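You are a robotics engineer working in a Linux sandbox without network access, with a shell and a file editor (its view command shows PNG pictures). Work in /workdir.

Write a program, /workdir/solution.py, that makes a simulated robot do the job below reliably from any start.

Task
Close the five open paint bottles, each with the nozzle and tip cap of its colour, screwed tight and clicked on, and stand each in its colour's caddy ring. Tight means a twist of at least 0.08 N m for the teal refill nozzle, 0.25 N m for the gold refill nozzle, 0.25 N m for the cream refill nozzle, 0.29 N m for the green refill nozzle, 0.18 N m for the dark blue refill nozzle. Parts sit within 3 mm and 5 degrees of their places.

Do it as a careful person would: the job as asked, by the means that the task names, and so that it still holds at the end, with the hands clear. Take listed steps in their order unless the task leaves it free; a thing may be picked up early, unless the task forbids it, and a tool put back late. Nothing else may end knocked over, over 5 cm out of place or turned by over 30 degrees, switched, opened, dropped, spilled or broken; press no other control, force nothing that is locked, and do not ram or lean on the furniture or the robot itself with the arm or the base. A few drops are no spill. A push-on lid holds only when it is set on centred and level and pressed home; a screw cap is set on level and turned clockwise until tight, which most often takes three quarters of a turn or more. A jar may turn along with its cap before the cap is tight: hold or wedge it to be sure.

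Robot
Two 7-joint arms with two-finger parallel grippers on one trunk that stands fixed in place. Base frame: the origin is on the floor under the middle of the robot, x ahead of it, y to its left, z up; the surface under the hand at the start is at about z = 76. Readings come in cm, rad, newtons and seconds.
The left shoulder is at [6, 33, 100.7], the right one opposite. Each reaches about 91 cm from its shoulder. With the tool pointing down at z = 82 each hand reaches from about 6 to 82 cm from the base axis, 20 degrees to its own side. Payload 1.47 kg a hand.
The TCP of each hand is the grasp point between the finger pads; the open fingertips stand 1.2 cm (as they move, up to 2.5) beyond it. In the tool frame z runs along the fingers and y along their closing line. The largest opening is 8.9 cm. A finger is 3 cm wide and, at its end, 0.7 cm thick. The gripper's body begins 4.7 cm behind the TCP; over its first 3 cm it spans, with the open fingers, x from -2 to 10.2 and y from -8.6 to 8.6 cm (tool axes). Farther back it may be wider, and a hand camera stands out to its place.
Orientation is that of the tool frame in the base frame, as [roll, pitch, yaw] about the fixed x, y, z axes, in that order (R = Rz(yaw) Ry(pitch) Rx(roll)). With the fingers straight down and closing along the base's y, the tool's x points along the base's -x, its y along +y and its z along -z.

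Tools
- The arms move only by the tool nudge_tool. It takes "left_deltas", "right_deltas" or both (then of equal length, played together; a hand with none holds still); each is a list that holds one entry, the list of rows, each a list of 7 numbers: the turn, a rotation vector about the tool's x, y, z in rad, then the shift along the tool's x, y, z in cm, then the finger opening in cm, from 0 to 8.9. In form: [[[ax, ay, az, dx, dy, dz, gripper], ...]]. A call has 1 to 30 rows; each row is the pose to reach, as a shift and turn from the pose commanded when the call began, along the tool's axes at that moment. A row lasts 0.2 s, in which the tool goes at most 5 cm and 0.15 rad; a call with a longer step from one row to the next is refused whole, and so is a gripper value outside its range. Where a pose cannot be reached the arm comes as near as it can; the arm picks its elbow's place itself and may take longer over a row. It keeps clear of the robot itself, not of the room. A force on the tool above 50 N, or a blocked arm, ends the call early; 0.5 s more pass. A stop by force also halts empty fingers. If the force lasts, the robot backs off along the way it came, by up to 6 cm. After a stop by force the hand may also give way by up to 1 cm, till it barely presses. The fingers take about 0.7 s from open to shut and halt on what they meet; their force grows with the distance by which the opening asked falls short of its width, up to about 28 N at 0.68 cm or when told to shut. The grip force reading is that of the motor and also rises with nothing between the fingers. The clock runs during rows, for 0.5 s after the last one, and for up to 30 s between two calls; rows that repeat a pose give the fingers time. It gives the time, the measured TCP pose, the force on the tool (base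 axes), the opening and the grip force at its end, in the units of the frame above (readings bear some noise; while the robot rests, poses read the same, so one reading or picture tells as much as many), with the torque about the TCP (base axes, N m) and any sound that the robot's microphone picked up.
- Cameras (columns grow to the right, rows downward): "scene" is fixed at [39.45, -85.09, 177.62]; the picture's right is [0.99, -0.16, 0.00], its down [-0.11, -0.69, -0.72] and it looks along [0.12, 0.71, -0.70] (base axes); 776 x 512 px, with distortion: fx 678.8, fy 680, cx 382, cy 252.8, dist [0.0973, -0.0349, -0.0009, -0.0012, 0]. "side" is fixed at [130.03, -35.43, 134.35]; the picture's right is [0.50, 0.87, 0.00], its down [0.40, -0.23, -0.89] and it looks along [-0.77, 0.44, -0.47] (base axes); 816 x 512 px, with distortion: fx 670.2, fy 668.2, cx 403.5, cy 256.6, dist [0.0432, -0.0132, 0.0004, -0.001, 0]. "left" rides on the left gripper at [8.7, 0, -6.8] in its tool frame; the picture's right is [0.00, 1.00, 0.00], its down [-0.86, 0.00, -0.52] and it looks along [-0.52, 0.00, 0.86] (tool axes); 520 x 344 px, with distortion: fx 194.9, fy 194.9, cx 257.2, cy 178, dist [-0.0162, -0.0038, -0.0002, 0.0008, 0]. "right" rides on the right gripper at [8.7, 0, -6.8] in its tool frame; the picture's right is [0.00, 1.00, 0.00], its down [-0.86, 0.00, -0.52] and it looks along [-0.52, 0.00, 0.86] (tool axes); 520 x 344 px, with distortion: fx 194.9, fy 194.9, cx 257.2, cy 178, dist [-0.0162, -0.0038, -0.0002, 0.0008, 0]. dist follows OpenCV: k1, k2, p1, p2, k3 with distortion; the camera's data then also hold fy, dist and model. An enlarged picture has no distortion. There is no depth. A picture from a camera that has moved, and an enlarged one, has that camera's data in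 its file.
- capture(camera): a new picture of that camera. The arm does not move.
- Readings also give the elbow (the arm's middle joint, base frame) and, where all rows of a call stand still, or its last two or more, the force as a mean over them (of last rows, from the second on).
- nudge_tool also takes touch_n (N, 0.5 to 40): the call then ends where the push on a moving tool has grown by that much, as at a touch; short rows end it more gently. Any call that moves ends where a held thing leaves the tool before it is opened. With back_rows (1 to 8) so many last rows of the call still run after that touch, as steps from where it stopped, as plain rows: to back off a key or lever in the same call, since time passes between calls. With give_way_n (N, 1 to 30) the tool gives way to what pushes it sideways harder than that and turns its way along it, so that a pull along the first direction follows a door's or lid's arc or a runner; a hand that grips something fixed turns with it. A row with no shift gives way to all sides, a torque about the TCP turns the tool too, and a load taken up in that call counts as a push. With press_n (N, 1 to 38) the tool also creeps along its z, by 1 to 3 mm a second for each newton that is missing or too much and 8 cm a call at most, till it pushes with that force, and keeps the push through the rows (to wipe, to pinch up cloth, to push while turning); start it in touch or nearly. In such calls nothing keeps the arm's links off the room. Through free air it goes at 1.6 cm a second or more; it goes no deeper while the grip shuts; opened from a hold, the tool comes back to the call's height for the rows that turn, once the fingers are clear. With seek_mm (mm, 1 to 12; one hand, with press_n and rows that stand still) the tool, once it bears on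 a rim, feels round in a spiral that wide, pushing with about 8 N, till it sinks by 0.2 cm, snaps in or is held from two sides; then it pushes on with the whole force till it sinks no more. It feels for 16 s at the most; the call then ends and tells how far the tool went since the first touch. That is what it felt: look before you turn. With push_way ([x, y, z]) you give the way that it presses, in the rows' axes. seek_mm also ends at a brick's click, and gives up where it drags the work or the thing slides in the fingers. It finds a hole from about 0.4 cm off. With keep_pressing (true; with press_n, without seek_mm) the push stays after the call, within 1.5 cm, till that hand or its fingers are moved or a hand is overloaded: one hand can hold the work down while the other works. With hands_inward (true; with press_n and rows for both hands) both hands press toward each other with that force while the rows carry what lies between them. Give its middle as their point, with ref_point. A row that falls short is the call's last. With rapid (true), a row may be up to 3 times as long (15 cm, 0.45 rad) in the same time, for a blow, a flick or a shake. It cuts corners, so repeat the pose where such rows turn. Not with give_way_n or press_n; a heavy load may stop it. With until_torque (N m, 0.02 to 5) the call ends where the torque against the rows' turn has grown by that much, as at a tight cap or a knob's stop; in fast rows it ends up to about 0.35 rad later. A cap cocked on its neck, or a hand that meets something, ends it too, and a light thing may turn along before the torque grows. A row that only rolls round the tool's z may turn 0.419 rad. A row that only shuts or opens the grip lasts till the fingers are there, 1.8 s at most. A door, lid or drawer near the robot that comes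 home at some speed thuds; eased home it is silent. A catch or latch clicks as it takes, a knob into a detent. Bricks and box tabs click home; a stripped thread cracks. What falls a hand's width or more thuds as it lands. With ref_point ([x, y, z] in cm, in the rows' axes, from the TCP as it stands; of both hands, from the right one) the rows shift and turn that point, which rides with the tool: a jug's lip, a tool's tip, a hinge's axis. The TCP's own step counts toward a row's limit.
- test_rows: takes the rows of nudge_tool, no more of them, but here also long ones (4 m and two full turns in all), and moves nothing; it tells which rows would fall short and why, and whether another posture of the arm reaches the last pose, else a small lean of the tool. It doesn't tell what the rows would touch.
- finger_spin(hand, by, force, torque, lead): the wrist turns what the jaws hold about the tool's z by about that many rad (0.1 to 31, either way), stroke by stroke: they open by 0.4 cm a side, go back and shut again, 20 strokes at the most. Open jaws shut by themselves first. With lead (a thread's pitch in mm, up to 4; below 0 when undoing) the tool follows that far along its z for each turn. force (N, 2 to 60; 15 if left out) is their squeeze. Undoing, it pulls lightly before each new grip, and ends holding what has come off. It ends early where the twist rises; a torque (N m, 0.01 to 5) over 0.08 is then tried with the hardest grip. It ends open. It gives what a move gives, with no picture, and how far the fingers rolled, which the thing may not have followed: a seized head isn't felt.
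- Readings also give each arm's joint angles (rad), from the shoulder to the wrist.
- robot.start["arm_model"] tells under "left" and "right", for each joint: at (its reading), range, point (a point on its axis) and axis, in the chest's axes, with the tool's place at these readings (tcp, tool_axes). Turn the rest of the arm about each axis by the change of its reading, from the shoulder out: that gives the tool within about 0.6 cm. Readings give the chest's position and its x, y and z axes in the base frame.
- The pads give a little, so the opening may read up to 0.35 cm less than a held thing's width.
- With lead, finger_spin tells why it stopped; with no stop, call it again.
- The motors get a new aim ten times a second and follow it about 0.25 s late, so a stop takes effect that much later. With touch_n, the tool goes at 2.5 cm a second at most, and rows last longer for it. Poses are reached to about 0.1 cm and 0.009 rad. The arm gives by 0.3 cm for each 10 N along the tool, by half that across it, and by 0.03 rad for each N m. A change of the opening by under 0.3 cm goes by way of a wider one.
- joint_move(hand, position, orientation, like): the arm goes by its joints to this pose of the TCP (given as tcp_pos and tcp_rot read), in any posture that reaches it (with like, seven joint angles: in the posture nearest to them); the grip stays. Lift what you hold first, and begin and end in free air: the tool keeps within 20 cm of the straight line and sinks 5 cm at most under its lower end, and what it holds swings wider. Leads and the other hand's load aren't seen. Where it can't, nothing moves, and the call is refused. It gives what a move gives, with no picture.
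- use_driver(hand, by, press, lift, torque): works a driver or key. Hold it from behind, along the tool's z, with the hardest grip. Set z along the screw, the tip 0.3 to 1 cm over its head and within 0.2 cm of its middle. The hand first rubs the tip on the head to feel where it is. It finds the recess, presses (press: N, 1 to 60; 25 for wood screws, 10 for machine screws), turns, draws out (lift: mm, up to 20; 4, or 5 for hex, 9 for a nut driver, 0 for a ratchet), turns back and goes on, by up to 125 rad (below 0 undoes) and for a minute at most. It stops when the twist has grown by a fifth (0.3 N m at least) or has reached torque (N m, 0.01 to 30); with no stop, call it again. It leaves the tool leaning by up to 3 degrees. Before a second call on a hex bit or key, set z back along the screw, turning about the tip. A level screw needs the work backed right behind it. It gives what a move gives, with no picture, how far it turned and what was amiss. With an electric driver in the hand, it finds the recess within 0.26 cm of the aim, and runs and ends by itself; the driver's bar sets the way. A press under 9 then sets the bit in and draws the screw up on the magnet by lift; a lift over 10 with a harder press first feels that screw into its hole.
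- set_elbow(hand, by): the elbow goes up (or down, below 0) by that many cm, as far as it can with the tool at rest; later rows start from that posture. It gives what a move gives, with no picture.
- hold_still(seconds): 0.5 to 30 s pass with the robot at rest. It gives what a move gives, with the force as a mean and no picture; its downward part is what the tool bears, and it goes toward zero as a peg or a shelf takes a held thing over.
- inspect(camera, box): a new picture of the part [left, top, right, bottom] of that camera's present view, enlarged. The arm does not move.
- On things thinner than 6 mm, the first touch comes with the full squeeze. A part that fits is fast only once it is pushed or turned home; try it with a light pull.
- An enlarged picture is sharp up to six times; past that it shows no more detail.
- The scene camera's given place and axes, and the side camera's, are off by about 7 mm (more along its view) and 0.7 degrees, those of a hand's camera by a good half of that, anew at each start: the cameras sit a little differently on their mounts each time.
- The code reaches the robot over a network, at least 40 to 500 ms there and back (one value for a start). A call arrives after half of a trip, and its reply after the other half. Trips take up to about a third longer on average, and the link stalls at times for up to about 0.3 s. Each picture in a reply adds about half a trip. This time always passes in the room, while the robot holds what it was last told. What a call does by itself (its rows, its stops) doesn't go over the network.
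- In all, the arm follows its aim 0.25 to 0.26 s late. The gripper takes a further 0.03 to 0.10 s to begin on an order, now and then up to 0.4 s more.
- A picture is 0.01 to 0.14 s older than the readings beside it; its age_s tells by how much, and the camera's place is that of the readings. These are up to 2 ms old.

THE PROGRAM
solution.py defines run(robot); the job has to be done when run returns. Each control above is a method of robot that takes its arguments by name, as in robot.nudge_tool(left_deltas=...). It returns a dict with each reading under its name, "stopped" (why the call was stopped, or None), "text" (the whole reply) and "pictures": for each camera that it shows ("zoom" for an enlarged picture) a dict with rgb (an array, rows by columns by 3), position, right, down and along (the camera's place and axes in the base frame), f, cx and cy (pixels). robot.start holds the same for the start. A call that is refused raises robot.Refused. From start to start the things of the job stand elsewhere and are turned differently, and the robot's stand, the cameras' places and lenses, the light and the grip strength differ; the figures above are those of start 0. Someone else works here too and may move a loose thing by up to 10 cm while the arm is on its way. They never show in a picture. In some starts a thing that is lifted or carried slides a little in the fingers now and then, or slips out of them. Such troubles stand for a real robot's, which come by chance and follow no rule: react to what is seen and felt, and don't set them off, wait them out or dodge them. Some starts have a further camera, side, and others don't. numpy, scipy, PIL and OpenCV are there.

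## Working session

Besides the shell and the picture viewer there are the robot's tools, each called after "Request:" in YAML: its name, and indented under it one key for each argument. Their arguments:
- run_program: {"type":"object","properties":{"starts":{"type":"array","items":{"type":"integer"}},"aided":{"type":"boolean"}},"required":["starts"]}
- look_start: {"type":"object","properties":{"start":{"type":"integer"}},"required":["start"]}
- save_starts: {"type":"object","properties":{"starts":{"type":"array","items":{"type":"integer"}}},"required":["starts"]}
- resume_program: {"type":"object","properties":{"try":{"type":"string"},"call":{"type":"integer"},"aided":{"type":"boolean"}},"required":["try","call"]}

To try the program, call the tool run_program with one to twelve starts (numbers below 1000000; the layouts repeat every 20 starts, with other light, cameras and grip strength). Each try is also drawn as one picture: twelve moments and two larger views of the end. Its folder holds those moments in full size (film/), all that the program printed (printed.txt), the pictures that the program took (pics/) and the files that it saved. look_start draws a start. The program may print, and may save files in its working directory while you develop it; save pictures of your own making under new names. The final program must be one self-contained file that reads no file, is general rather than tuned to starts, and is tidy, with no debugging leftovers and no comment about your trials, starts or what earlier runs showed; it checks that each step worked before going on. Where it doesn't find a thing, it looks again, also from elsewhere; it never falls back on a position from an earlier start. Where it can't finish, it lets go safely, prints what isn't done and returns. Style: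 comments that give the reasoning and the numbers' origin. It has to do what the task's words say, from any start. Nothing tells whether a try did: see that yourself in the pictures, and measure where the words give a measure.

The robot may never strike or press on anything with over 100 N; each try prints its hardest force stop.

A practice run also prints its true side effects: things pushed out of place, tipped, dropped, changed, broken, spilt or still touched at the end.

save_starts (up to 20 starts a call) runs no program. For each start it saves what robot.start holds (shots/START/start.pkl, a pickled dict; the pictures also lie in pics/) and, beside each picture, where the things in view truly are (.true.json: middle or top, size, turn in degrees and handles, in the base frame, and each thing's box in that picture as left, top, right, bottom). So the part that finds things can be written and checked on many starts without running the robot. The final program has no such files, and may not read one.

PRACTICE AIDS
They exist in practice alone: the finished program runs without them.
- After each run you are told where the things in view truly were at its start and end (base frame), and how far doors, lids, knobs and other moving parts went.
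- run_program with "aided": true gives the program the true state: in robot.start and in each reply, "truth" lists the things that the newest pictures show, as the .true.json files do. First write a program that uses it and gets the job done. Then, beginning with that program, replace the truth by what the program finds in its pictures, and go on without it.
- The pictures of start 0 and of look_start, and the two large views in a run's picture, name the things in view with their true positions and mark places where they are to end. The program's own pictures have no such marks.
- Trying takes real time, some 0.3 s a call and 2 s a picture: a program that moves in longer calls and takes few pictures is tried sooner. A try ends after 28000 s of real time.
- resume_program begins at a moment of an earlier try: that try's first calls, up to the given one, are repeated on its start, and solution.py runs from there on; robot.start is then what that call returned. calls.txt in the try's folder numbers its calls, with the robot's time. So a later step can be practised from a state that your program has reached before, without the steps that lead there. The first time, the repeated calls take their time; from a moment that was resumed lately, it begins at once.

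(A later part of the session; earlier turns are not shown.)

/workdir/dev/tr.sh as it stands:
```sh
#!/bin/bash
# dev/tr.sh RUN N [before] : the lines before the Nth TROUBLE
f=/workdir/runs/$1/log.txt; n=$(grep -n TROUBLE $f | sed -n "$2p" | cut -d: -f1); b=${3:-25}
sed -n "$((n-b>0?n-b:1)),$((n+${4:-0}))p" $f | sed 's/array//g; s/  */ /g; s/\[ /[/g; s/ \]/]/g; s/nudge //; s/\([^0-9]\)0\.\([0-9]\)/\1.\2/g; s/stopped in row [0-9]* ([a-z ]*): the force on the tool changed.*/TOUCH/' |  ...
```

```bash
cd /workdir; export W=150; echo ==201; dev/tr.sh 014_start201 2 58 | head -44 | grep -vE 'off comm|> ' | grep -E 'M|grasp|TOUCH'; echo ==209; dev/tr.sh 014_start209 1 52 | grep -E 'M|grasp|TOUCH' ; echo ==214; dev/tr.sh 014_start214 2 32 | grep -E 'M|grasp|TOUCH'; echo ==206; dev/tr.sh 014_start206 1 12 | grep -E 'M|grasp|TOUCH';  grep -h 'dark blue cap' runs/014_start206/log.txt | grep -E '\] b |LOST' | cut -c1-120
```

```text
==201
 M79 gold nozzle moved [-.1 -.1 .06] turn .6 rate .70/1.0 .69/1.0 err [-.06 .02 .06] tilt .6/0 age 0
 M80 gold cap moved [.16 -.07 -.03] turn .0 rate .51/1.0 err [.18 -.09 .01] tilt .0/0 age 0
 grasp left cost 1.3 lean 0 dip 0 h 2.7
 M81 gold cap moved [-.03 -.02 -.05] turn .3 rate .15/.4 err [.16 -.13 .05] tilt .2/0 age 0
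 grasp left cost 1.3 lean 0 dip 0 h 2.7
 M82 gold cap moved [.18 .34 .15] turn 15.2 rate .43/.6 .00/.0 err [.2 .3 -.07] tilt 15.3/0 age 0
 M82 gold bottle moved [.18 -.03 .02] turn .1 rate .54/.9 .62/.8 err [.21 -.1 -.01] tilt .1/0 age 0
==209
 M14 dark blue bottle moved [-.25 .18 -.02] turn .0 rate .46/1.0 err [-.21 .13 .01] tilt .0/0 age 0
 grasp right cost .7 lean -30 dip 30 h 8.4
 M15 dark blue bottle moved [-.06 .13 -.01] turn .4 rate .24/.5 err [-.21 .11 .07] tilt .5/1 age 0
 grasp right cost .7 lean -30 dip 30 h 8.4
 M16 dark blue bottle moved [-.02 -.05 .02] turn .3 rate .27/.5 .57/.5 err [-.11 .19 .04] tilt .3/0 age 0
 M16 dark blue ring moved [-.31 .26 -.02] turn .0 rate .37/.9 .27/.7 
 M17 dark blue bottle moved [0. -.08 -.03] turn 1.1 rate .29/.5 .26/.7 .21/.5 .56/.5 err [-.17 .05 .05] tilt .9/0 age 0
 M17 dark blue ring moved [-.01 0. .01] turn .0 rate .34/.8 .08/.7 .36/.9 .24/.7 
 #194 t351 r 11r [0. 0. 0. 1.29 -.07 2.2 0.] {'touch_n': 3} -> [72.91 -7.03 89.16] F [.1, -1.7, .3] T -.03 g 4.36 q7 -2.468 TOUCH
 M18 dark blue bottle moved [.01 -.01 .01] turn .1 rate .19/.5 .53/.5 err [-.19 .04 .02] tilt .4/1 age 0
 M18 dark blue ring moved [.01 -.02 -.01] turn .0 rate .36/.9 .28/.7 
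 M19 dark blue bottle moved [.01 -.02 .01] turn .3 rate .29/.5 .53/.7 .20/.5 .55/.5 err [-.14 .09 .06] tilt .3/2 age 0
 M19 dark blue ring moved [-0. .02 -.01] turn .0 rate .35/.8 .16/.7 .35/.9 .26/.7 
 #202 t359 r 11r [0. 0. 0. 1.28 -.1 2.2 0.] {'touch_n': 3} -> [72.87 -7.12 89.] F [.8, -1.8, .2] T .01 g 4.36 q7 -2.475 TOUCH
 M20 dark blue bottle moved [0. .02 -.01] turn .1 rate .21/.5 .53/.5 err [-.14 .11 -.02] tilt .3/2 age 0
 M20 dark blue ring moved [-.04 .04 .01] turn .0 rate .34/.9 .27/.8 
 M21 dark blue bottle moved [-.01 -0. 0.] turn .2 rate .29/.5 .53/.7 .23/.5 .56/.5 err [-.21 .08 -.03] tilt .4/2 age 0
 M21 dark blue ring moved [-.01 -0. 0.] turn .0 rate .29/.8 .14/.7 .35/.9 .26/.8 
 #210 t367 r 11r [0. 0. 0. 1.3 -.11 2.19 0.] {'touch_n': 3} -> [72.84 -6.82 89.5] F [.9, -1.2, -.5] T .0 g 4.36 q7 -2.473 TOUCH
==214
 M104 teal bottle moved [-.02 .03 -.02] turn .9 rate .53/.6 err [-.05 -.07 -.13] tilt 1.0/0 age 0
 grasp right cost 1.3 lean -45 dip 45 h 8.3
 M105 teal bottle moved [-0. 0. -.03] turn 1.1 rate .46/.6 .59/.5 err [-.11 -.08 -.07] tilt .9/1 age 0
 M105 teal ring moved [-.2 -.08 -.13] turn .0 rate .50/1.0 .38/1.0 
 M106 teal bottle moved [-0. 0. 0.] turn .0 rate .33/.6 .55/.8 .46/.6 .59/.5 err [-.12 -.11 -.05] tilt .2/0 age 0
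 M106 teal ring moved [0. -0. -.01] turn .0 rate .52/.9 .36/.9 .51/1.0 .38/1.0 
 #870 t1660 r 22r [0. 0. 0. 1.85 0. 1.83 0.] {'touch_n': 3} -> [73.59 -13.78 86.25] F [-1.1, .8, .5] T .02 g 4.41 q7 1.403 TOUCH
 M107 teal bottle moved [-.07 -.53 0.] turn .0 rate .66/1.0 .61/1.0 err [-.22 -.6 -.1] tilt .0/0 age 0
==206
 M30 dark blue bottle moved [.01 -.01 .02] turn .0 rate .28/.9 .41/.8 .33/.9 .45/.8 err [.03 .04 -.01] tilt .0/0 age 0
 #294 t658 r 22r [0. 0. 0. 0. 0. 2.6 0.] {'touch_n': 3} -> [44.65 10.54 93.27] F [.4, .4, .8] T .01 g 1.24 q7 -2.36 TOUCH
 #295 t660 r 16r [0. 0. 0. 0. -0. 1.21 0.] {'touch_n': 9} -> [44.63 10.6 93.13] F [-.2, .1, .4] T -.01 g 1.24 q7 -2.36 TOUCH
 M31 dark blue cap moved [0. 0. 0.] turn .0 rate .32/1.0 .02/1.0 err [.03 -.06 .02] tilt .0/0 age 0
    dark blue cap [ 44.62 -32.02  76.8 ] b 1.48 err [-0.08 -0.12  0.  ] tilt 0.0/0 age 0
    dark blue cap [ 81.45 -48.12  76.57] b 0.59 err [ 36.92 -57.63 -15.03] tilt 90.0/0 age 0
    dark blue cap [ 81.42 -48.11  76.56] b 0.57 err [ 36.88 -57.61 -15.04] tilt 90.0/0 age 0
    dark blue cap LOST
    dark blue cap [ 82.7  -48.62  76.61] b 0.56 err [ 37.23 -58.54 -14.99] tilt 90.1/0 age 0
```

```bash
cd /workdir; wc -l src/*; ls dev runs
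```

```text
    16 src/00_head.py
   148 src/10_kin.py
   237 src/20_things.py
   219 src/30_vision.py
   189 src/40_find.py
   180 src/45_world.py
   137 src/50_body.py
   140 src/55_eyes.py
   391 src/60_plan.py
   440 src/70_job.py
  2097 total
dev:
build.py
common.py
data.py
dbg.py
e2.py
e3.py
e4.py
env.py
exp_base.py
kin0.py
lg.sh
mock.py
mt.py
ortho.py
s1.py
sub.py
t_find.py
t_hyp.py
t_loc.py
t_noise.py
t_rate.py
tile.py
tr.sh
worlds
x_noise.py

runs:
002_start0
003_start0
004_start10
005_start10
005_start30
005_start50
006_start0
006_start10
006_start11
006_start5
006_start6
007_start10
007_start11
008_start100
008_start101
008_start102
008_start103
008_start104
008_start108
008_start110
008_start112
008_start114
008_start115
008_start116
008_start117
009_start121
009_start123
009_start126
009_start130
009_start132
009_start134
009_start136
009_start137
010_start0
010_start10
010_start11
011_start0
011_start11
011_start9
012_start0
013_start0
013_start11
013_start9
014_start201
014_start202
014_start203
014_start204
014_start206
014_start209
014_start210
014_start212
014_start214
014_start215
```

```bash
cd /workdir; cat src/00_head* src/10_kin* src/20_things*
```

```text
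from contextlib import suppress

import cv2
import numpy as np
from scipy import ndimage
from scipy.spatial.distance import cdist
from scipy.spatial.transform import Rotation

UP = np.array([0., 0., 1.])
HANDS = ('left', 'right')
CAMERA_AT = np.array([8.7, 0, -6.8])
CAMERA_AXES = np.array([[0, 1, 0], [-.8558, 0, -.5173], [-.5173, 0, .8558]]).T
NO_BALLS = np.zeros((0, 4))
COLOURS = ('teal', 'gold', 'cream', 'green', 'dark blue')
TABLE = 76.
WIDE_OPEN = 8.9
# ---------------------------------------------------------------- geometry

def unit(v):
    v = np.asarray(v, float)
    return v / np.maximum(np.linalg.norm(v, axis=-1, keepdims=True), 1e-9)


def norm(v):
    return np.linalg.norm(v, axis=-1)


def apply(R, v):
    return (R @ np.asarray(v, float)[..., None])[..., 0]


def inverse(R):
    return np.swapaxes(R, -1, -2)


def rotation(w):
    """Rotation matrices of rotation vectors, in any batch shape."""
    w = np.array(w, float)
    return Rotation.from_rotvec(w.reshape(-1, 3)).as_matrix().reshape(w.shape + (3,))


def rotvec(R):
    q = Rotation.from_matrix(np.array(R).reshape(-1, 3, 3))
    return q.as_rotvec().reshape(np.shape(R)[:-1])


def euler(R):
    """Roll, pitch and yaw; yaw comes last, from what is left, so that it is right at any pitch."""
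    roll, pitch = np.arctan2(R[2, 1], R[2, 2]), np.arcsin(np.clip(-R[2, 0], -1, 1))
    rest = R @ (rotation([0, pitch, 0]) @ rotation([roll, 0, 0])).T
    return np.array([roll, pitch, np.arctan2(rest[1, 0], rest[0, 0])])


def heading(yaw):
    return np.stack([np.cos(yaw), np.sin(yaw), 0 * yaw], -1)


def swing(a, b):
    """The shortest rotation that takes direction a to direction b."""
    c = np.cross(a, b)
    return rotation(unit(c) * np.arctan2(norm(c), np.sum(a * b, -1))[..., None])


def tool_axes(yaw, lean, roll=0.):
    """Tool leaning from straight down toward `yaw`; with no roll its camera is on that side."""
    yaw, lean, roll = (np.asarray(a, float)[..., None] for a in np.broadcast_arrays(yaw, lean, roll))
    return (rotation(UP * yaw) @ rotation([0, -1, 0] * lean) @ np.diag([1., -1, -1])
            @ rotation(UP * roll))


def frame(axis, side):
    """Axes whose z is `axis` and whose y is nearest to `side`."""
    x = unit(np.cross(side, axis))
    return np.stack([x, np.cross(axis, x), axis], -1)


def between(p0, R0, p1, R1, s, axis=UP, long=False):
    """Poses at the fractions s of a straight move; s becomes the last batch axis. `axis`, in the tool
    frame, swings the shortest way while the tool rolls about it, the long way round if asked."""
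    s = np.asarray(s)[:, None]
    tilt = swing(apply(R0, axis), apply(R1, axis))
    roll = rotvec(inverse(tilt @ R0) @ R1) @ axis
    roll = (roll - 2 * np.pi * np.sign(roll) * long)[..., None, None]
    return (p0[..., None, :] + s * (p1 - p0)[..., None, :],
            rotation(s * rotvec(tilt)[..., None, :]) @ R0[..., None, :, :] @ rotation(s * roll * axis))


class Arm:
    """Kinematics of one arm, from the model that the robot gives; works on batches."""

    def __init__(self, start, hand):
        model = start['arm_model'][hand]
        chest, origin = np.array(start['chest axes']).T, np.array(start['chest position'])
        self.side = 1 if hand == 'left' else -1
        self.at, self.range = np.array(model['at']), np.array(model['range'])
        self.points = np.array(model['point']) @ chest.T + origin
        self.axes = unit(np.array(model['axis']) @ chest.T)
        self.tcp = chest @ model['tcp'] + origin
        self.tool = Rotation.from_matrix(chest @ np.array(model['tool_axes']).T).as_matrix()
        self.skew = np.cross(np.eye(3), self.axes[:, None, :])
        self.shoulder = self.points[0]

    def forward(self, q):
        """TCP, tool axes, and each joint's point and axis."""
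        q = np.asarray(q, float)
        R, t = np.broadcast_to(np.eye(3), q.shape[:-1] + (3, 3)), np.zeros(q.shape[:-1] + (3,))
        points, axes = [], []
        for i, K in enumerate(self.skew):
            points.append(R @ self.points[i] + t)
            axes.append(R @ self.axes[i])
            a = (q[..., i] - self.at[i])[..., None, None]
            R = R @ (np.eye(3) + np.sin(a) * K + (1 - np.cos(a)) * (K @ K))
            t = points[-1] - R @ self.points[i]
        return R @ self.tcp + t, R @ self.tool, np.stack(points, -2), np.stack(axes, -2)

    def _step(self, q, p, R, drift=0.):
        """One least-motion step toward a pose (30 cm count as one radian), and the error before it."""
        tcp, now, points, axes = self.forward(q)
        turn = .5 * np.cross(inverse(now), inverse(R)).sum(-2)
        J = inverse(np.concatenate([np.cross(axes, tcp[..., None, :] - points) / 30, axes], -1))
        error = np.concatenate([(p - tcp) / 30, turn], -1)
        drift = drift + 0 * q
        wanted = (error - apply(J, drift))[..., None]
        dq = drift + (inverse(J) @ np.linalg.solve(J @ inverse(J) + 1e-3 * np.eye(6), wanted))[..., 0]
        dq *= np.minimum(1, .5 / (np.abs(dq).max(-1, keepdims=True) + 1e-9))
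        flipped = np.sum(now * R, (-1, -2)) < 0
        return np.clip(q + dq, self.range[:, 0] + .04, self.range[:, 1] - .04), norm(error) + flipped

    def strain(self, q):
        """How awkward a posture is: joints near their ends, the elbow low, inward or stretched."""
        elbow = self.forward(q)[2][..., 3, :] - self.shoulder
        spare = np.minimum(q - self.range[:, 0], self.range[:, 1] - q)
        return (20 * (np.maximum(.4 - spare, 0) ** 2).sum(-1) + np.maximum(14 - elbow[..., 2], 0) / 8
                + np.maximum(-self.side * elbow[..., 1] - 6, 0) / 15 + self.stretch(q))

    @staticmethod
    def stretch(q):
        """The cost of a straight elbow: under 0.5 rad the arm can hardly reach any farther."""
        return np.interp(q[..., 3], [0, .6, .8], [10, .4, 0])

    def postures(self, p, R):
        """Several postures for each pose (last batch axis), and their strain: inf where out of reach."""
        p, R = p[..., None, :], R[..., None, :, :]
        seeds = np.array([[0, .1, 0, 1.7, 0, 1.3, 0], [-.7, .4, .8, 1.8, -.5, 1.2, 0],
                          [-.7, .5, .8, 2.1, -1.7, 1., 0], [.5, .4, -.6, 2.1, 1.7, 1., 0],
                          [0, .3, 0, 1.9, 0, -.3, 0]]) + 0 * p[..., :1]
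        out = p - self.shoulder
        seeds[..., 0] -= self.side * np.arctan2(out[..., 1], out[..., 0])
        rest = inverse(self.forward(seeds)[1]) @ R
        seeds[..., 6] = -self.side * np.arctan2(rest[..., 1, 0] - rest[..., 0, 1], rest[..., 0, 0] + rest[..., 1, 1])
        q = seeds = np.clip(seeds, self.range[:, 0] + .4, self.range[:, 1] - .4)
        for i in range(20):
            q, error = self._step(q, p, R, .15 * (seeds - q) * (i < 13))
        return q, np.where(error < .004, self.strain(q), np.inf)

    def follow(self, q, P, R):
        """The postures along rows of poses, tracked with least joint motion as the arm does it."""
        path, ok = [], True
        for k in range(P.shape[-2]):
            for _ in range(4):
                q, error = self._step(q, P[..., k, :], R[..., k, :, :])
            path.append(q)
            ok = ok & (error < .006)
        return np.stack(path, -2), ok
# ---------------------------------------------------------------- things and the robot's body

class Shape:
    """A solid of revolution, given by its outline (radius, height) from the bottom centre on.

    The first `black` segments are black, the others have the thing's colour. `marks` are heights
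    on the axis where that colour is seen from above; `lying` is the axis's tilt when it lies.
    """
    CELL, RIM = .02, 1.

    def __init__(self, outline, marks, lying=90, black=0):
        self.outline = V = np.array(outline, float)
        self.radius, self.height = V.max(0)
        self.marks, self.lying, self.black = np.array(marks), np.radians(lying), black
        along = np.diff(V, axis=0)
        self.normals = N = unit(along[:, ::-1] * [1, -1])
        circles, sides = [], []
        for j in range(1, len(N)):
            if N[j - 1, 0] * N[j, 1] > N[j - 1, 1] * N[j, 0]:
                count = int(2 * np.pi * V[j, 0] / (.1 + .14 * V[j, 0]))
                circles += [(j, 2 * np.pi * (k + .5) / count) for k in range(count)]
            if N[j, 0] > .1:
                count = int(np.ceil(norm(along[j]) / (.1 + .14 * V[j, 0])))
                sides += [(j, (k + .5) / count, sign) for k in range(count) for sign in (-1, 1)]
        self.circles, self.sides = np.array(circles).T, np.array(sides).T
        filled = np.zeros((int((self.height + 2 * self.RIM) / self.CELL),
                           int((self.radius + self.RIM) / self.CELL)), np.uint8)
        cv2.fillPoly(filled, [np.int32(np.round((V + [0, self.RIM]) / self.CELL))], 1)
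        self.field = self.CELL * (ndimage.distance_transform_edt(1 - filled)
                                  - ndimage.distance_transform_edt(filled))

    def distance(self, r, h):
        """Signed distance from the surface."""
        rows, columns = self.field.shape
        i, j = (h + self.RIM) / self.CELL, r / self.CELL
        ci, cj = np.clip(i, 0, rows - 1), np.minimum(j, columns - 1)
        return self.field[np.int32(ci + .5), np.int32(cj + .5)] + self.CELL * np.hypot(i - ci, j - cj)

    def contour(self, eye):
        """Edges seen from `eye`, which lies in the x-z plane: points, outward directions, blackness."""
        V, N = self.outline, self.normals
        j, angle = self.circles[0].astype(int), self.circles[1]
        out = heading(angle)
        X = out * V[j, :1] + UP * V[j, 1:]
        below, above = (out * N[k, :1] + UP * N[k, 1:] for k in (j - 1, j))
        seen_below, seen_above = (np.sum(n * (eye - X), 1) > 0 for n in (below, above))
        border = seen_below & seen_above & (j == self.black)
        across = unit(np.cross(np.cross(UP, out), X - eye))
        outward = np.where(border[:, None], out, below + above)
        across *= np.sign(np.sum(across * outward, 1))[:, None]
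        keep = border | (seen_below != seen_above)
        black = np.where(seen_above, j, j - 1) < self.black

        k, part, sign = self.sides[0].astype(int), self.sides[1], self.sides[2]
        r, h = (V[k] + part[:, None] * (V[k + 1] - V[k])).T
        cos = (r - N[k, 1] / N[k, 0] * (eye[2] - h)) / max(eye[0], 1e-6)
        out, grazed = heading(sign * np.arccos(np.clip(cos, -1, 1))), np.abs(cos) < 1
        return (np.r_[X[keep], (out * r[:, None] + UP * h[:, None])[grazed]],
                np.r_[across[keep], (out * N[k, :1] + UP * N[k, 1:])[grazed]],
                np.r_[black[keep], (k < self.black)[grazed]])


# Outlines in cm, measured on enlarged side views of the parts.
SHAPES = {
    'bottle': Shape([(0, 0), (2., 0), (2.14, .15), (2.14, 9.3), (2., 10.05), (1.73, 10.58), (1.34, 10.96),
                     (.94, 11.05), (.94, 12.15), (.79, 12.15), (.79, 11), (0, 11)], marks=[1.5, 3, 4.5, 6, 7.5]),
    'nozzle': Shape([(0, 0), (1.28, 0), (1.28, 1.13), (1.24, 1.43), (1.07, 1.53), (.59, 1.55), (.59, 2.57),
                     (.345, 2.6), (.175, 4.2), (0, 4.2)], marks=[1.9, 2.2, 2.5], lying=111, black=4),
    'cap': Shape([(0, 0), (.61, 0), (.61, 2.), (.47, 2.2), (0, 2.2)], marks=[.7, 1.1, 1.5]),
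    'ring': Shape([(2.36, 0), (2.74, 0), (2.74, 3.12), (2.38, 3.12), (2.36, 0)], marks=[]),
}


class Thing:
    """A part with whatever sits on it. Its pose is in the base frame, or in the tool frame while held."""

    def __init__(self, kind, colour, foot, axis=UP):
        self.kind, self.colour, self.shape = kind, colour, SHAPES[kind]
        self.foot, self.axis = np.array(foot, float), unit(axis)
        self.parts = {kind: 0.}
        self.hand = None

    def __str__(self):
        return f'{self.colour} {self.kind}'

    def at(self, h):
        return self.foot + np.multiply.outer(h, self.axis)

    @property
    def height(self):
        return max(h + SHAPES[kind].height for kind, h in self.parts.items())

    @property
    def middle(self):
        return self.at(self.shape.height / 2)

    @property
    def tilt(self):
        return np.degrees(np.arccos(np.clip(self.axis[2], -1, 1)))

    def copy(self, foot=None, axis=None):
        twin = Thing(self.kind, self.colour, self.foot if foot is None else foot,
                     self.axis if axis is None else axis)
        twin.parts, twin.hand = dict(self.parts), self.hand
        return twin

    def bounds(self):
        return self.at(self.height / 2), float(np.hypot(self.height / 2, self.shape.radius))

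    def distance(self, X):
        X = X - self.foot
        h = np.einsum('...i,...i', X, self.axis)
        r = np.sqrt(np.maximum(np.einsum('...i,...i', X, X) - h * h, 0))
        return np.min([SHAPES[kind].distance(r, h - base) for kind, base in self.parts.items()], 0)

    def balls(self):
        """Spheres (x, y, z, radius) that fill the thing."""
        rows = [(*self.at(base + h), r) for kind, base in self.parts.items() for h, r in BALLS[kind]]
        return np.array(rows)

    def contour(self, eye):
        """The edges that `eye` sees of the thing itself: points, outward directions, blackness."""
        toward = eye - self.foot
        out = unit(toward - (toward @ self.axis) * self.axis + 1e-6 * np.cross(self.axis, [.6, .8, 0]))
        frame = np.array([out, np.cross(self.axis, out), self.axis])
        pieces = []
        for kind, base in self.parts.items():
            X, across, black = SHAPES[kind].contour(frame @ toward - base * UP)
            pieces.append((X @ frame + self.at(base), across @ frame, black))
        X, across, black = (np.concatenate(a) for a in zip(*pieces))
        steps = np.geomspace(.1, self.height, 22)[:, None, None]
        seen = self.distance(X + .03 * across + steps * unit(eye - X)).min(0) > -.025
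        return X[seen], across[seen], black[seen]


class Balls:
    """An obstacle made of spheres (x, y, z, radius)."""

    def __init__(self, balls):
        self.centres, self.radii = balls[:, :3], balls[:, 3]

    def bounds(self):
        centre = (self.centres.min(0) + self.centres.max(0)) / 2
        return centre, float(np.max(norm(self.centres - centre) + self.radii))

    def distance(self, X):
        return np.concatenate([(cdist(part, self.centres) - self.radii).min(1) for part in np.array_split(X, len(X) // 2000 + 1)])


class Box:
    """A box. Where it only has to hide things, it counts as smaller by `doubt` all round."""

    def __init__(self, middle, axes, size, doubt):
        self.middle, self.axes, self.half, self.doubt = middle, axes, np.array(size) / 2, doubt
        self.top = middle[2] + self.half[2]

    def distance(self, X):
        d = np.abs((X - self.middle) @ self.axes) - self.half
        return norm(np.maximum(d, 0)) + np.minimum(d.max(-1), 0)

    def inset(self, X):
        """How far inside the box's outline, seen from above, points are."""
        return (self.half[:2] - np.abs((X[..., :2] - self.middle[:2]) @ self.axes[:2, :2])).min(-1)

    def hides(self, eye, X):
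        start, rays = (eye - self.middle) @ self.axes, (X - eye) @ self.axes + 1e-9
        half = self.half - self.doubt
        one, two = (-half - start) / rays, (half - start) / rays
        return np.maximum(np.minimum(one, two).max(-1), 0) < np.minimum(np.maximum(one, two).min(-1), 1)


def upright_box(middle, yaw, length, width, bottom, top):
    return Box(np.r_[middle[:2], (bottom + top) / 2], rotation(UP * yaw), (length, width, top - bottom), .25)


BALLS = {'bottle': [(2.2, 2.2), (4.4, 2.2), (6.6, 2.2), (8.8, 2.2), (11.3, .95)],
         'nozzle': [(.9, 1.2), (2.1, .6), (3.2, .3), (4., .2)],
         'cap': [(.6, .63), (1.6, .63)],
         'ring': [(1., 2.6)]}


def fingertip(gap):
    """How far the tips stand beyond the TCP: the fingers swing on links 5 cm long."""
    return -2.5 + np.sqrt(25 - (gap / 2 - 1) ** 2)


def gripper_balls(gap):
    """Spheres that cover the gripper, in the tool frame; the first PAD_BALLS are the two pads."""
    tip, y = fingertip(gap), gap / 2
    pads = [(x, y + .35, tip - z, .36) for x in (-1.25, -.42, .42, 1.25) for z in (.35, 1.1, 1.9, 2.8, 3.7)]
    pads += [(x, y + w, tip - .05, .05) for x in (-1.55, 1.55) for w in (.05, .65)]
    pivot = np.array([0, y + 1, tip - 4.6])
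    knuckle = np.array([0, np.interp(gap, [0, 2.5, 5.5, 8.9], [4.6, 5.8, 7., 8.]),
                        np.interp(gap, [0, 2.5, 5.5, 8.9], [-4.4, -4.9, -5.8, -7.2])])
    links = [(x, y + .8, tip - z, .58) for x in (-.3, .3) for z in (1.35, 2.3, 3.3)]
    links += [(x, *(pivot + s * ([0, 1.3, -5.5] - pivot))[1:], .65) for x in (-.8, .8) for s in (0, .35, .7)]
    links += [(*(pivot + s * (knuckle - pivot)), .85) for s in (.33, .66, 1)]
    links += [(*(knuckle + s * ([0, 4, -8.5] - knuckle)), .9) for s in (.33, .66)]
    links += [(.5, 2.7, -7.1, 2.6), (.5, 2.5, -10.2, 3), (0, 1.2, -13.3, 3.7),
              (-4.1, .5, -9.4, 1.7), (-4.1, .5, -11, 1.7)]
    body = [(.5, 0, -7.1, 2.6), (0, 0, -16, 4), (0, 0, -19, 4.2), (5, 0, -11.4, 1.4), (7, 0, -10, 1.3), (9.3, 0, -8.1, 1.8)]
    pads, links, mirror = np.array(pads), np.array(links), [1, -1, 1, 1]
    return np.r_[pads, pads * mirror, links, links * mirror, body]


PAD_BALLS = 48


def pad_boxes(p, R, gap):
    return [Box(p + R @ [0, side * (gap / 2 + .35), fingertip(gap) - 2], R, (3.2, .7, 4), 0) for side in (-1, 1)]


def carried(balls, p, R):
    """Spheres given in a tool frame, at a batch of tool poses."""
    centres = p[..., None, :] + balls[..., :3] @ inverse(R)
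    return np.concatenate([centres, balls[..., 3:] + 0 * centres[..., :1]], -1)


def arm_balls(arm, q):
    """Spheres that cover the arm's links; the joint housings bulge along the joints' axes."""
    _, _, P, A = arm.forward(q)
    shoulder, upper, elbow, wrist, flange = (P[..., i, :] for i in (0, 2, 3, 4, 6))
    forearm = wrist + A[..., 4, :] * np.sum((elbow - wrist) * A[..., 4, :], -1, keepdims=True)
    balls = [(wrist + s * A[..., 5, :], 5) for s in (-4, 4)] + [(flange, 5), (flange + (wrist - flange) / 2, 5)]
    balls += [(wrist + s * (forearm - wrist), 5.5) for s in (.2, .4, .6, .8)]
    balls += [(elbow + s * A[..., 3, :], 6) for s in (-4, 4)]
    balls += [(shoulder + s * (upper - shoulder), 6.5) for s in (.8, .45, 0)]
    return np.stack([np.concatenate([c, r + 0 * c[..., :1]], -1) for c, r in balls], -2)


def hidden(eye, X, balls):
    """Whether a sphere lies between the eye and each point."""
    rays, centres = X - eye[..., None, :], balls[..., :3] - eye[..., None, :]
    length = norm(rays)[..., None]
    along = (rays / length) @ inverse(centres)
    room = (balls[..., 3] ** 2 - np.sum(centres ** 2, -1))[..., None, :]
    return ((along ** 2 + room > 0) & (along > 0) & (along < length) & (room < 0)).any(-1)
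```

```bash
cd /workdir; cat src/30_vision*
```

```text
# ---------------------------------------------------------------- measuring in pictures

def ramp(x, low, high):
    return np.clip((x - low) / (high - low), 0, 1)


def tones(rgb):
    """Log red/green, log blue/green and log brightness; the offset tames noise in the dark."""
    L = np.log(rgb + 10)
    return np.stack([L[..., 0] - L[..., 1], L[..., 2] - L[..., 1], L.mean(-1)], -1)


def likeness(colour, tone, lit=False):
    """0 to 1: how well tones, taken relative to the grey table, match a colour. Shade and gloss move
    a colour along a ray from grey, so each test is a wedge round that ray. Shaded cream
    looks like wood, so `lit` asks for cream that is about as bright as the table."""
    red, blue, light = tone[..., 0], tone[..., 1], tone[..., 2]
    if colour == 'teal':
        return ramp(-red, .2, .5) * ramp(np.abs(blue - .08), .4, .2)
    if colour == 'green':
        return ramp(-blue, .2, .5) * ramp(-red, .06, .22)
    if colour == 'gold':
        return ramp(-blue, .33, .55) * ramp(red, .12, .25) * ramp(-blue - 1.3 * red, -.04, .14)
    if colour == 'cream':
        hue = ramp(-blue, .09, .17) * ramp(-blue, .42, .3) * ramp(red, -.02, .05) * ramp(red + .1 * light, .27, .2)
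        return hue * ramp(light, -.5, -.05) if lit else hue
    dark = ramp(-light, .5, 1.) * ramp(red, -.35, -.15)
    return dark * (ramp(blue, -.05, .12) if colour == 'dark blue' else ramp(blue, -.45, -.2))


class PoseError:
    """Shift (cm) and turn (rad) of a camera from where it is said to be, in its own axes."""

    def __init__(self, shift, turn):
        self.value, self.doubt = np.zeros(6), np.r_[shift, turn, turn, turn]


class View:
    """An undistorted picture of a hand's camera, with the robot's state when it was taken."""

    def __init__(self, picture, hand, mount, stance, tools, body, pads, walls):
        self.rgb = cv2.GaussianBlur(np.ascontiguousarray(picture['rgb']), (0, 0), .6)
        self.origin = np.array(picture['position'], float)
        self.axes = Rotation.from_matrix(np.array([picture[k] for k in ('right', 'down', 'along')]).T).as_matrix()
        self.f, self.centre = picture['f'], np.array([picture['cx'], picture['cy']])
        self.size = np.array(self.rgb.shape[1::-1])
        self.hand, self.mount, self.stance, self.tools = hand, mount, stance, tools
        self.pads, self.walls = pads, walls
        depth = (body[:, :3] - self.origin) @ self.axes[:, 2]
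        margin = self.f * (2 * body[:, 3:] + 1) / np.maximum(depth, .01)[:, None]
        self.body = body[(depth > 0) & (np.abs(self.pixels(body[:, :3]) - self.size / 2) < self.size / 2 + margin).all(1)]
        # Exposure and white balance change from picture to picture; table and mat are the grey card.
        tone = tones(np.float32(self.rgb[::5, ::5])).reshape(-1, 3)
        self.grey = np.float32([0, 0, 5.05])
        for width in (.3, .15):
            grey = tone[(np.abs(tone - self.grey) < [width, width, .8]).all(1)]
            if len(grey) > 200:
                self.grey = np.median(grey, 0)

    def camera(self):
        """The camera's place and axes, corrected for the errors of its mount and of the arm's stance."""
        error = self.mount.value + self.stance.value
        return self.origin + self.axes @ error[:3], self.axes @ rotation(error[3:])

    def pixels(self, X):
        eye, axes = self.camera()
        X = (X - eye) @ axes
        return self.centre + self.f * X[..., :2] / np.maximum(X[..., 2:], .01)

    def shows(self, X, balls=NO_BALLS):
        """Whether points are in the picture, and not behind the robot, a wall or one of the spheres."""
        uv, eye = self.pixels(X), self.camera()[0]
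        seen = ((uv > 2) & (uv < self.size - 3)).all(-1)
        seen[seen] = ~hidden(eye, X[seen], np.r_[self.body, balls])
        for wall in self.pads + self.walls:
            seen &= ~wall.hides(eye, X)
        return seen

    def sample(self, uv):
        return np.float32(cv2.remap(self.rgb, np.float32(uv), None, cv2.INTER_LINEAR, borderMode=cv2.BORDER_REPLICATE))

    def matches(self, colours, rgb, lit=False):
        tone = tones(rgb) - self.grey
        # Cream in full light is overexposed, which bleaches it to pale yellow.
        bleached = (rgb[..., 0] > 249) & (rgb[..., 1] > 235) & (rgb[..., 2] < 238)
        return [np.maximum(likeness(colour, tone, lit), bleached & (colour == 'cream')) for colour in colours]

    def place(self, thing):
        """The thing in the base frame at the time of the picture, and the axes its pose is given in."""
        p, R = self.tools[thing.hand] if thing.hand else (np.zeros(3), np.eye(3))
        return thing.copy(p + R @ thing.foot, R @ thing.axis), R


class Edges:
    """What one view says about a thing: along each normal of its expected contour, where edges are."""

    def __init__(self, thing, view, reach, others):
        thing, frame = view.place(thing)
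        eye, axes = view.camera()
        self.view, self.count = view, 0
        if not (np.abs(view.pixels(thing.at([0, thing.height / 2, thing.height])) / view.size - .5) < .6).all(1).any():
            return
        X, across, black = thing.contour(eye)
        seen = view.shows(X + .05 * across, others)
        X, across, black = X[seen], across[seen], black[seen]
        self.count, self.share = len(X), seen.mean()
        if not self.count:
            return
        local, normal = (X - eye) @ axes, across @ axes
        gain = view.f / local[:, 2:] / norm(normal[:, :2])[:, None]
        self.scale = view.f / local[:, 2].mean()
        # Pixels along the normal for each cm and rad that the thing, or the camera, moves.
        self.by_thing = gain * np.c_[across @ frame, np.cross(X - thing.middle, across) @ frame]
        self.by_camera = -gain * np.c_[normal, np.cross(local, normal)]
        span = int(max(reach, .2) * self.scale) + 9
        self.offsets = np.arange(-span, span + 1.)
        uv = view.pixels(X)[:, None] + self.offsets[:, None] * unit(normal[:, None, :2])
        rgb = view.sample(uv)
        inside = np.where(black[:, None], *view.matches(('black', thing.colour), rgb))
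        # Shadows change brightness alone, so a change of hue counts threefold.
        change = np.gradient(rgb, axis=1)
        slope = norm(3 * change - 2 * change.mean(-1, keepdims=True)) + 1e-3
        peak = (slope / ndimage.maximum_filter1d(slope, 5, axis=1)) ** 4
        # Seen along its axis, a thing's glossy wall mirrors the table and loses its own colour.
        glancing = ramp(norm(np.cross(unit(X - eye), thing.axis)), .45, .25)
        within = np.maximum(ndimage.maximum_filter1d(inside, 5, axis=1, origin=2), .7 * glancing[:, None])
        beyond = ndimage.minimum_filter1d(inside, 4, axis=1, origin=-2)
        # In deep shade all is dark; a dark thing then stands out by being darker still.
        dark = black | (thing.colour == 'dark blue')
        light = np.log(rgb.mean(-1) + 10)
        beyond[dark] *= ramp(np.roll(light, -3, 1) - np.roll(light, 3, 1), .5, .1)[dark]
        faint = np.minimum(12, 3 + .1 * rgb.mean(-1))
        self.strength = peak * slope ** 2 / (slope ** 2 + faint ** 2) * (.1 + .9 * within * (1 - .85 * beyond))
        self.black, self.normal = black, unit(normal[:, :2])

    def nearest(self, expected, width):
        """The edge near the expected offset on each normal, and how far to trust it."""
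        width = np.hypot(width * self.scale, 1.1)
        weight = self.strength * np.exp(-.5 * ((self.offsets - expected[:, None]) / width) ** 2)
        total = weight.sum(1) + 1e-6
        return weight @ self.offsets / total, total / (total + .4)

    def agreement(self):
        """0 to 1: how much of the contour has a fitting edge within a millimetre or so, beyond what the
        texture just outside would give by chance. The weakest side counts extra, for a straight edge of
        something else fits one or two sides only."""
        near = 1.1 + .06 * self.scale
        hits, chance = (self.strength[:, np.abs(self.offsets - shift) <= near].max(1) for shift in (0, 2 * near + 2.5))
        hits = np.maximum(hits - chance, 0)
        sides = np.maximum(self.normal @ heading(np.arange(8) * np.pi / 4)[:, :2].T, 0) ** 2
        sides = np.c_[sides, self.black]
        return hits.mean() ** .6 * np.min((hits @ sides + hits.mean()) / (sides.sum(0) + 1)) ** .4


def fit(things, views, reach, doubt, others=NO_BALLS, errors=()):
    """Move things till their contours and the pictures agree (least squares, coarse to fine).

    `reach` is how far off (cm) the contours may be at first. `doubt` holds the prior's standard
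    deviations for the shift (cm) and the turn (rad), along the axes the things' poses are given in.
    `errors` lists camera pose errors to solve for as well.
    """
    errors = list(dict.fromkeys(errors))
    slot = {error: 6 * (len(things) + i) + np.arange(6) for i, error in enumerate(errors)}
    doubts = np.broadcast_to(doubt, (len(things), 6))
    prior = 1 / np.concatenate([*doubts, *(error.doubt for error in errors)]) ** 2
    total = np.concatenate([0 * doubts.ravel(), *(error.value for error in errors)])
    for reach in (reach, reach / 2.5, reach / 6):
        rows = []
        for view in views:
            balls = [view.place(thing)[0].balls() for thing in things]
            for i, thing in enumerate(things):
                edges = Edges(thing, view, reach, np.concatenate([others, *balls[:i], *balls[i + 1:]]))
                if edges.count > 5:
                    slots = [slot[error] for error in (view.mount, view.stance) if error in slot]
                    rows.append((edges, np.concatenate([6 * i + np.arange(6), *slots]),
                                 np.hstack([edges.by_thing] + [edges.by_camera] * len(slots))))
        step, swell = np.zeros(len(prior)), np.zeros(len(rows))
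        for width in reach * np.array([.6, .5, .4, .3, .2, .15]):
            H, g = np.diag(prior), -prior * total
            for k, (edges, index, J) in enumerate(rows):
                expected = J @ step[index]
                offset, trust = edges.nearest(expected + swell[k], width)
                # Neighbouring edge points err together: 1.5 px each, and 0.4 mm for the outline itself.
                weight = trust / (1.5 ** 2 + (.04 * edges.scale) ** 2)
                # Blur and gloss swell or shrink a whole contour by a little; that says nothing of its pose.
                share = weight / (weight.sum() + 1 / (.3 + .02 * edges.scale) ** 2)
                swell[k] = share @ (offset - expected)
                weighted = (J - share @ J).T * weight
                H[np.ix_(index, index)] += weighted @ J
                g[index] += weighted @ offset
            step = np.linalg.solve(H, g)
        total += step
        for thing, change in zip(things, step.reshape(-1, 6)):
            middle, thing.axis = thing.middle + change[:3], rotation(change[3:]) @ thing.axis
            thing.foot = middle - thing.axis * thing.shape.height / 2
        for error, index in slot.items():
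            error.value = total[index]


def rate(thing, views, fixed=NO_BALLS, beside=()):
    """How well contour and colour are borne out (0 to 1), and how many views' worth of it is in sight."""
    scores, shares = [], []
    for view in views:
        others = np.concatenate([fixed] + [view.place(other)[0].balls() for other in beside])
        edges = Edges(thing, view, 0, others)
        if edges.count > 5 and edges.share > .25:
            placed = view.place(thing)[0]
            marks = placed.at(thing.shape.marks)
            # Gloss runs along the axis, so look to either side of it too.
            aside = .35 * unit(np.cross(placed.axis, placed.foot - view.origin))
            marks = np.r_[marks, marks + aside, marks - aside]
            marks = marks[view.shows(marks, others)]
            # Where only a nozzle's collar is in sight, its colour is neither proved nor disproved.
            colour = .6
            if len(marks) and edges.black.mean() < .68:
                colour = np.sort(view.matches([thing.colour], view.sample(view.pixels(marks)[None]), True), None)[-3:].mean()
            scores.append(edges.agreement() * (.15 + .85 * min(1, 1.3 * colour)))
            shares.append(edges.share)
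    return (np.average(scores, weights=shares), sum(shares)) if shares else (0., 0.)
```

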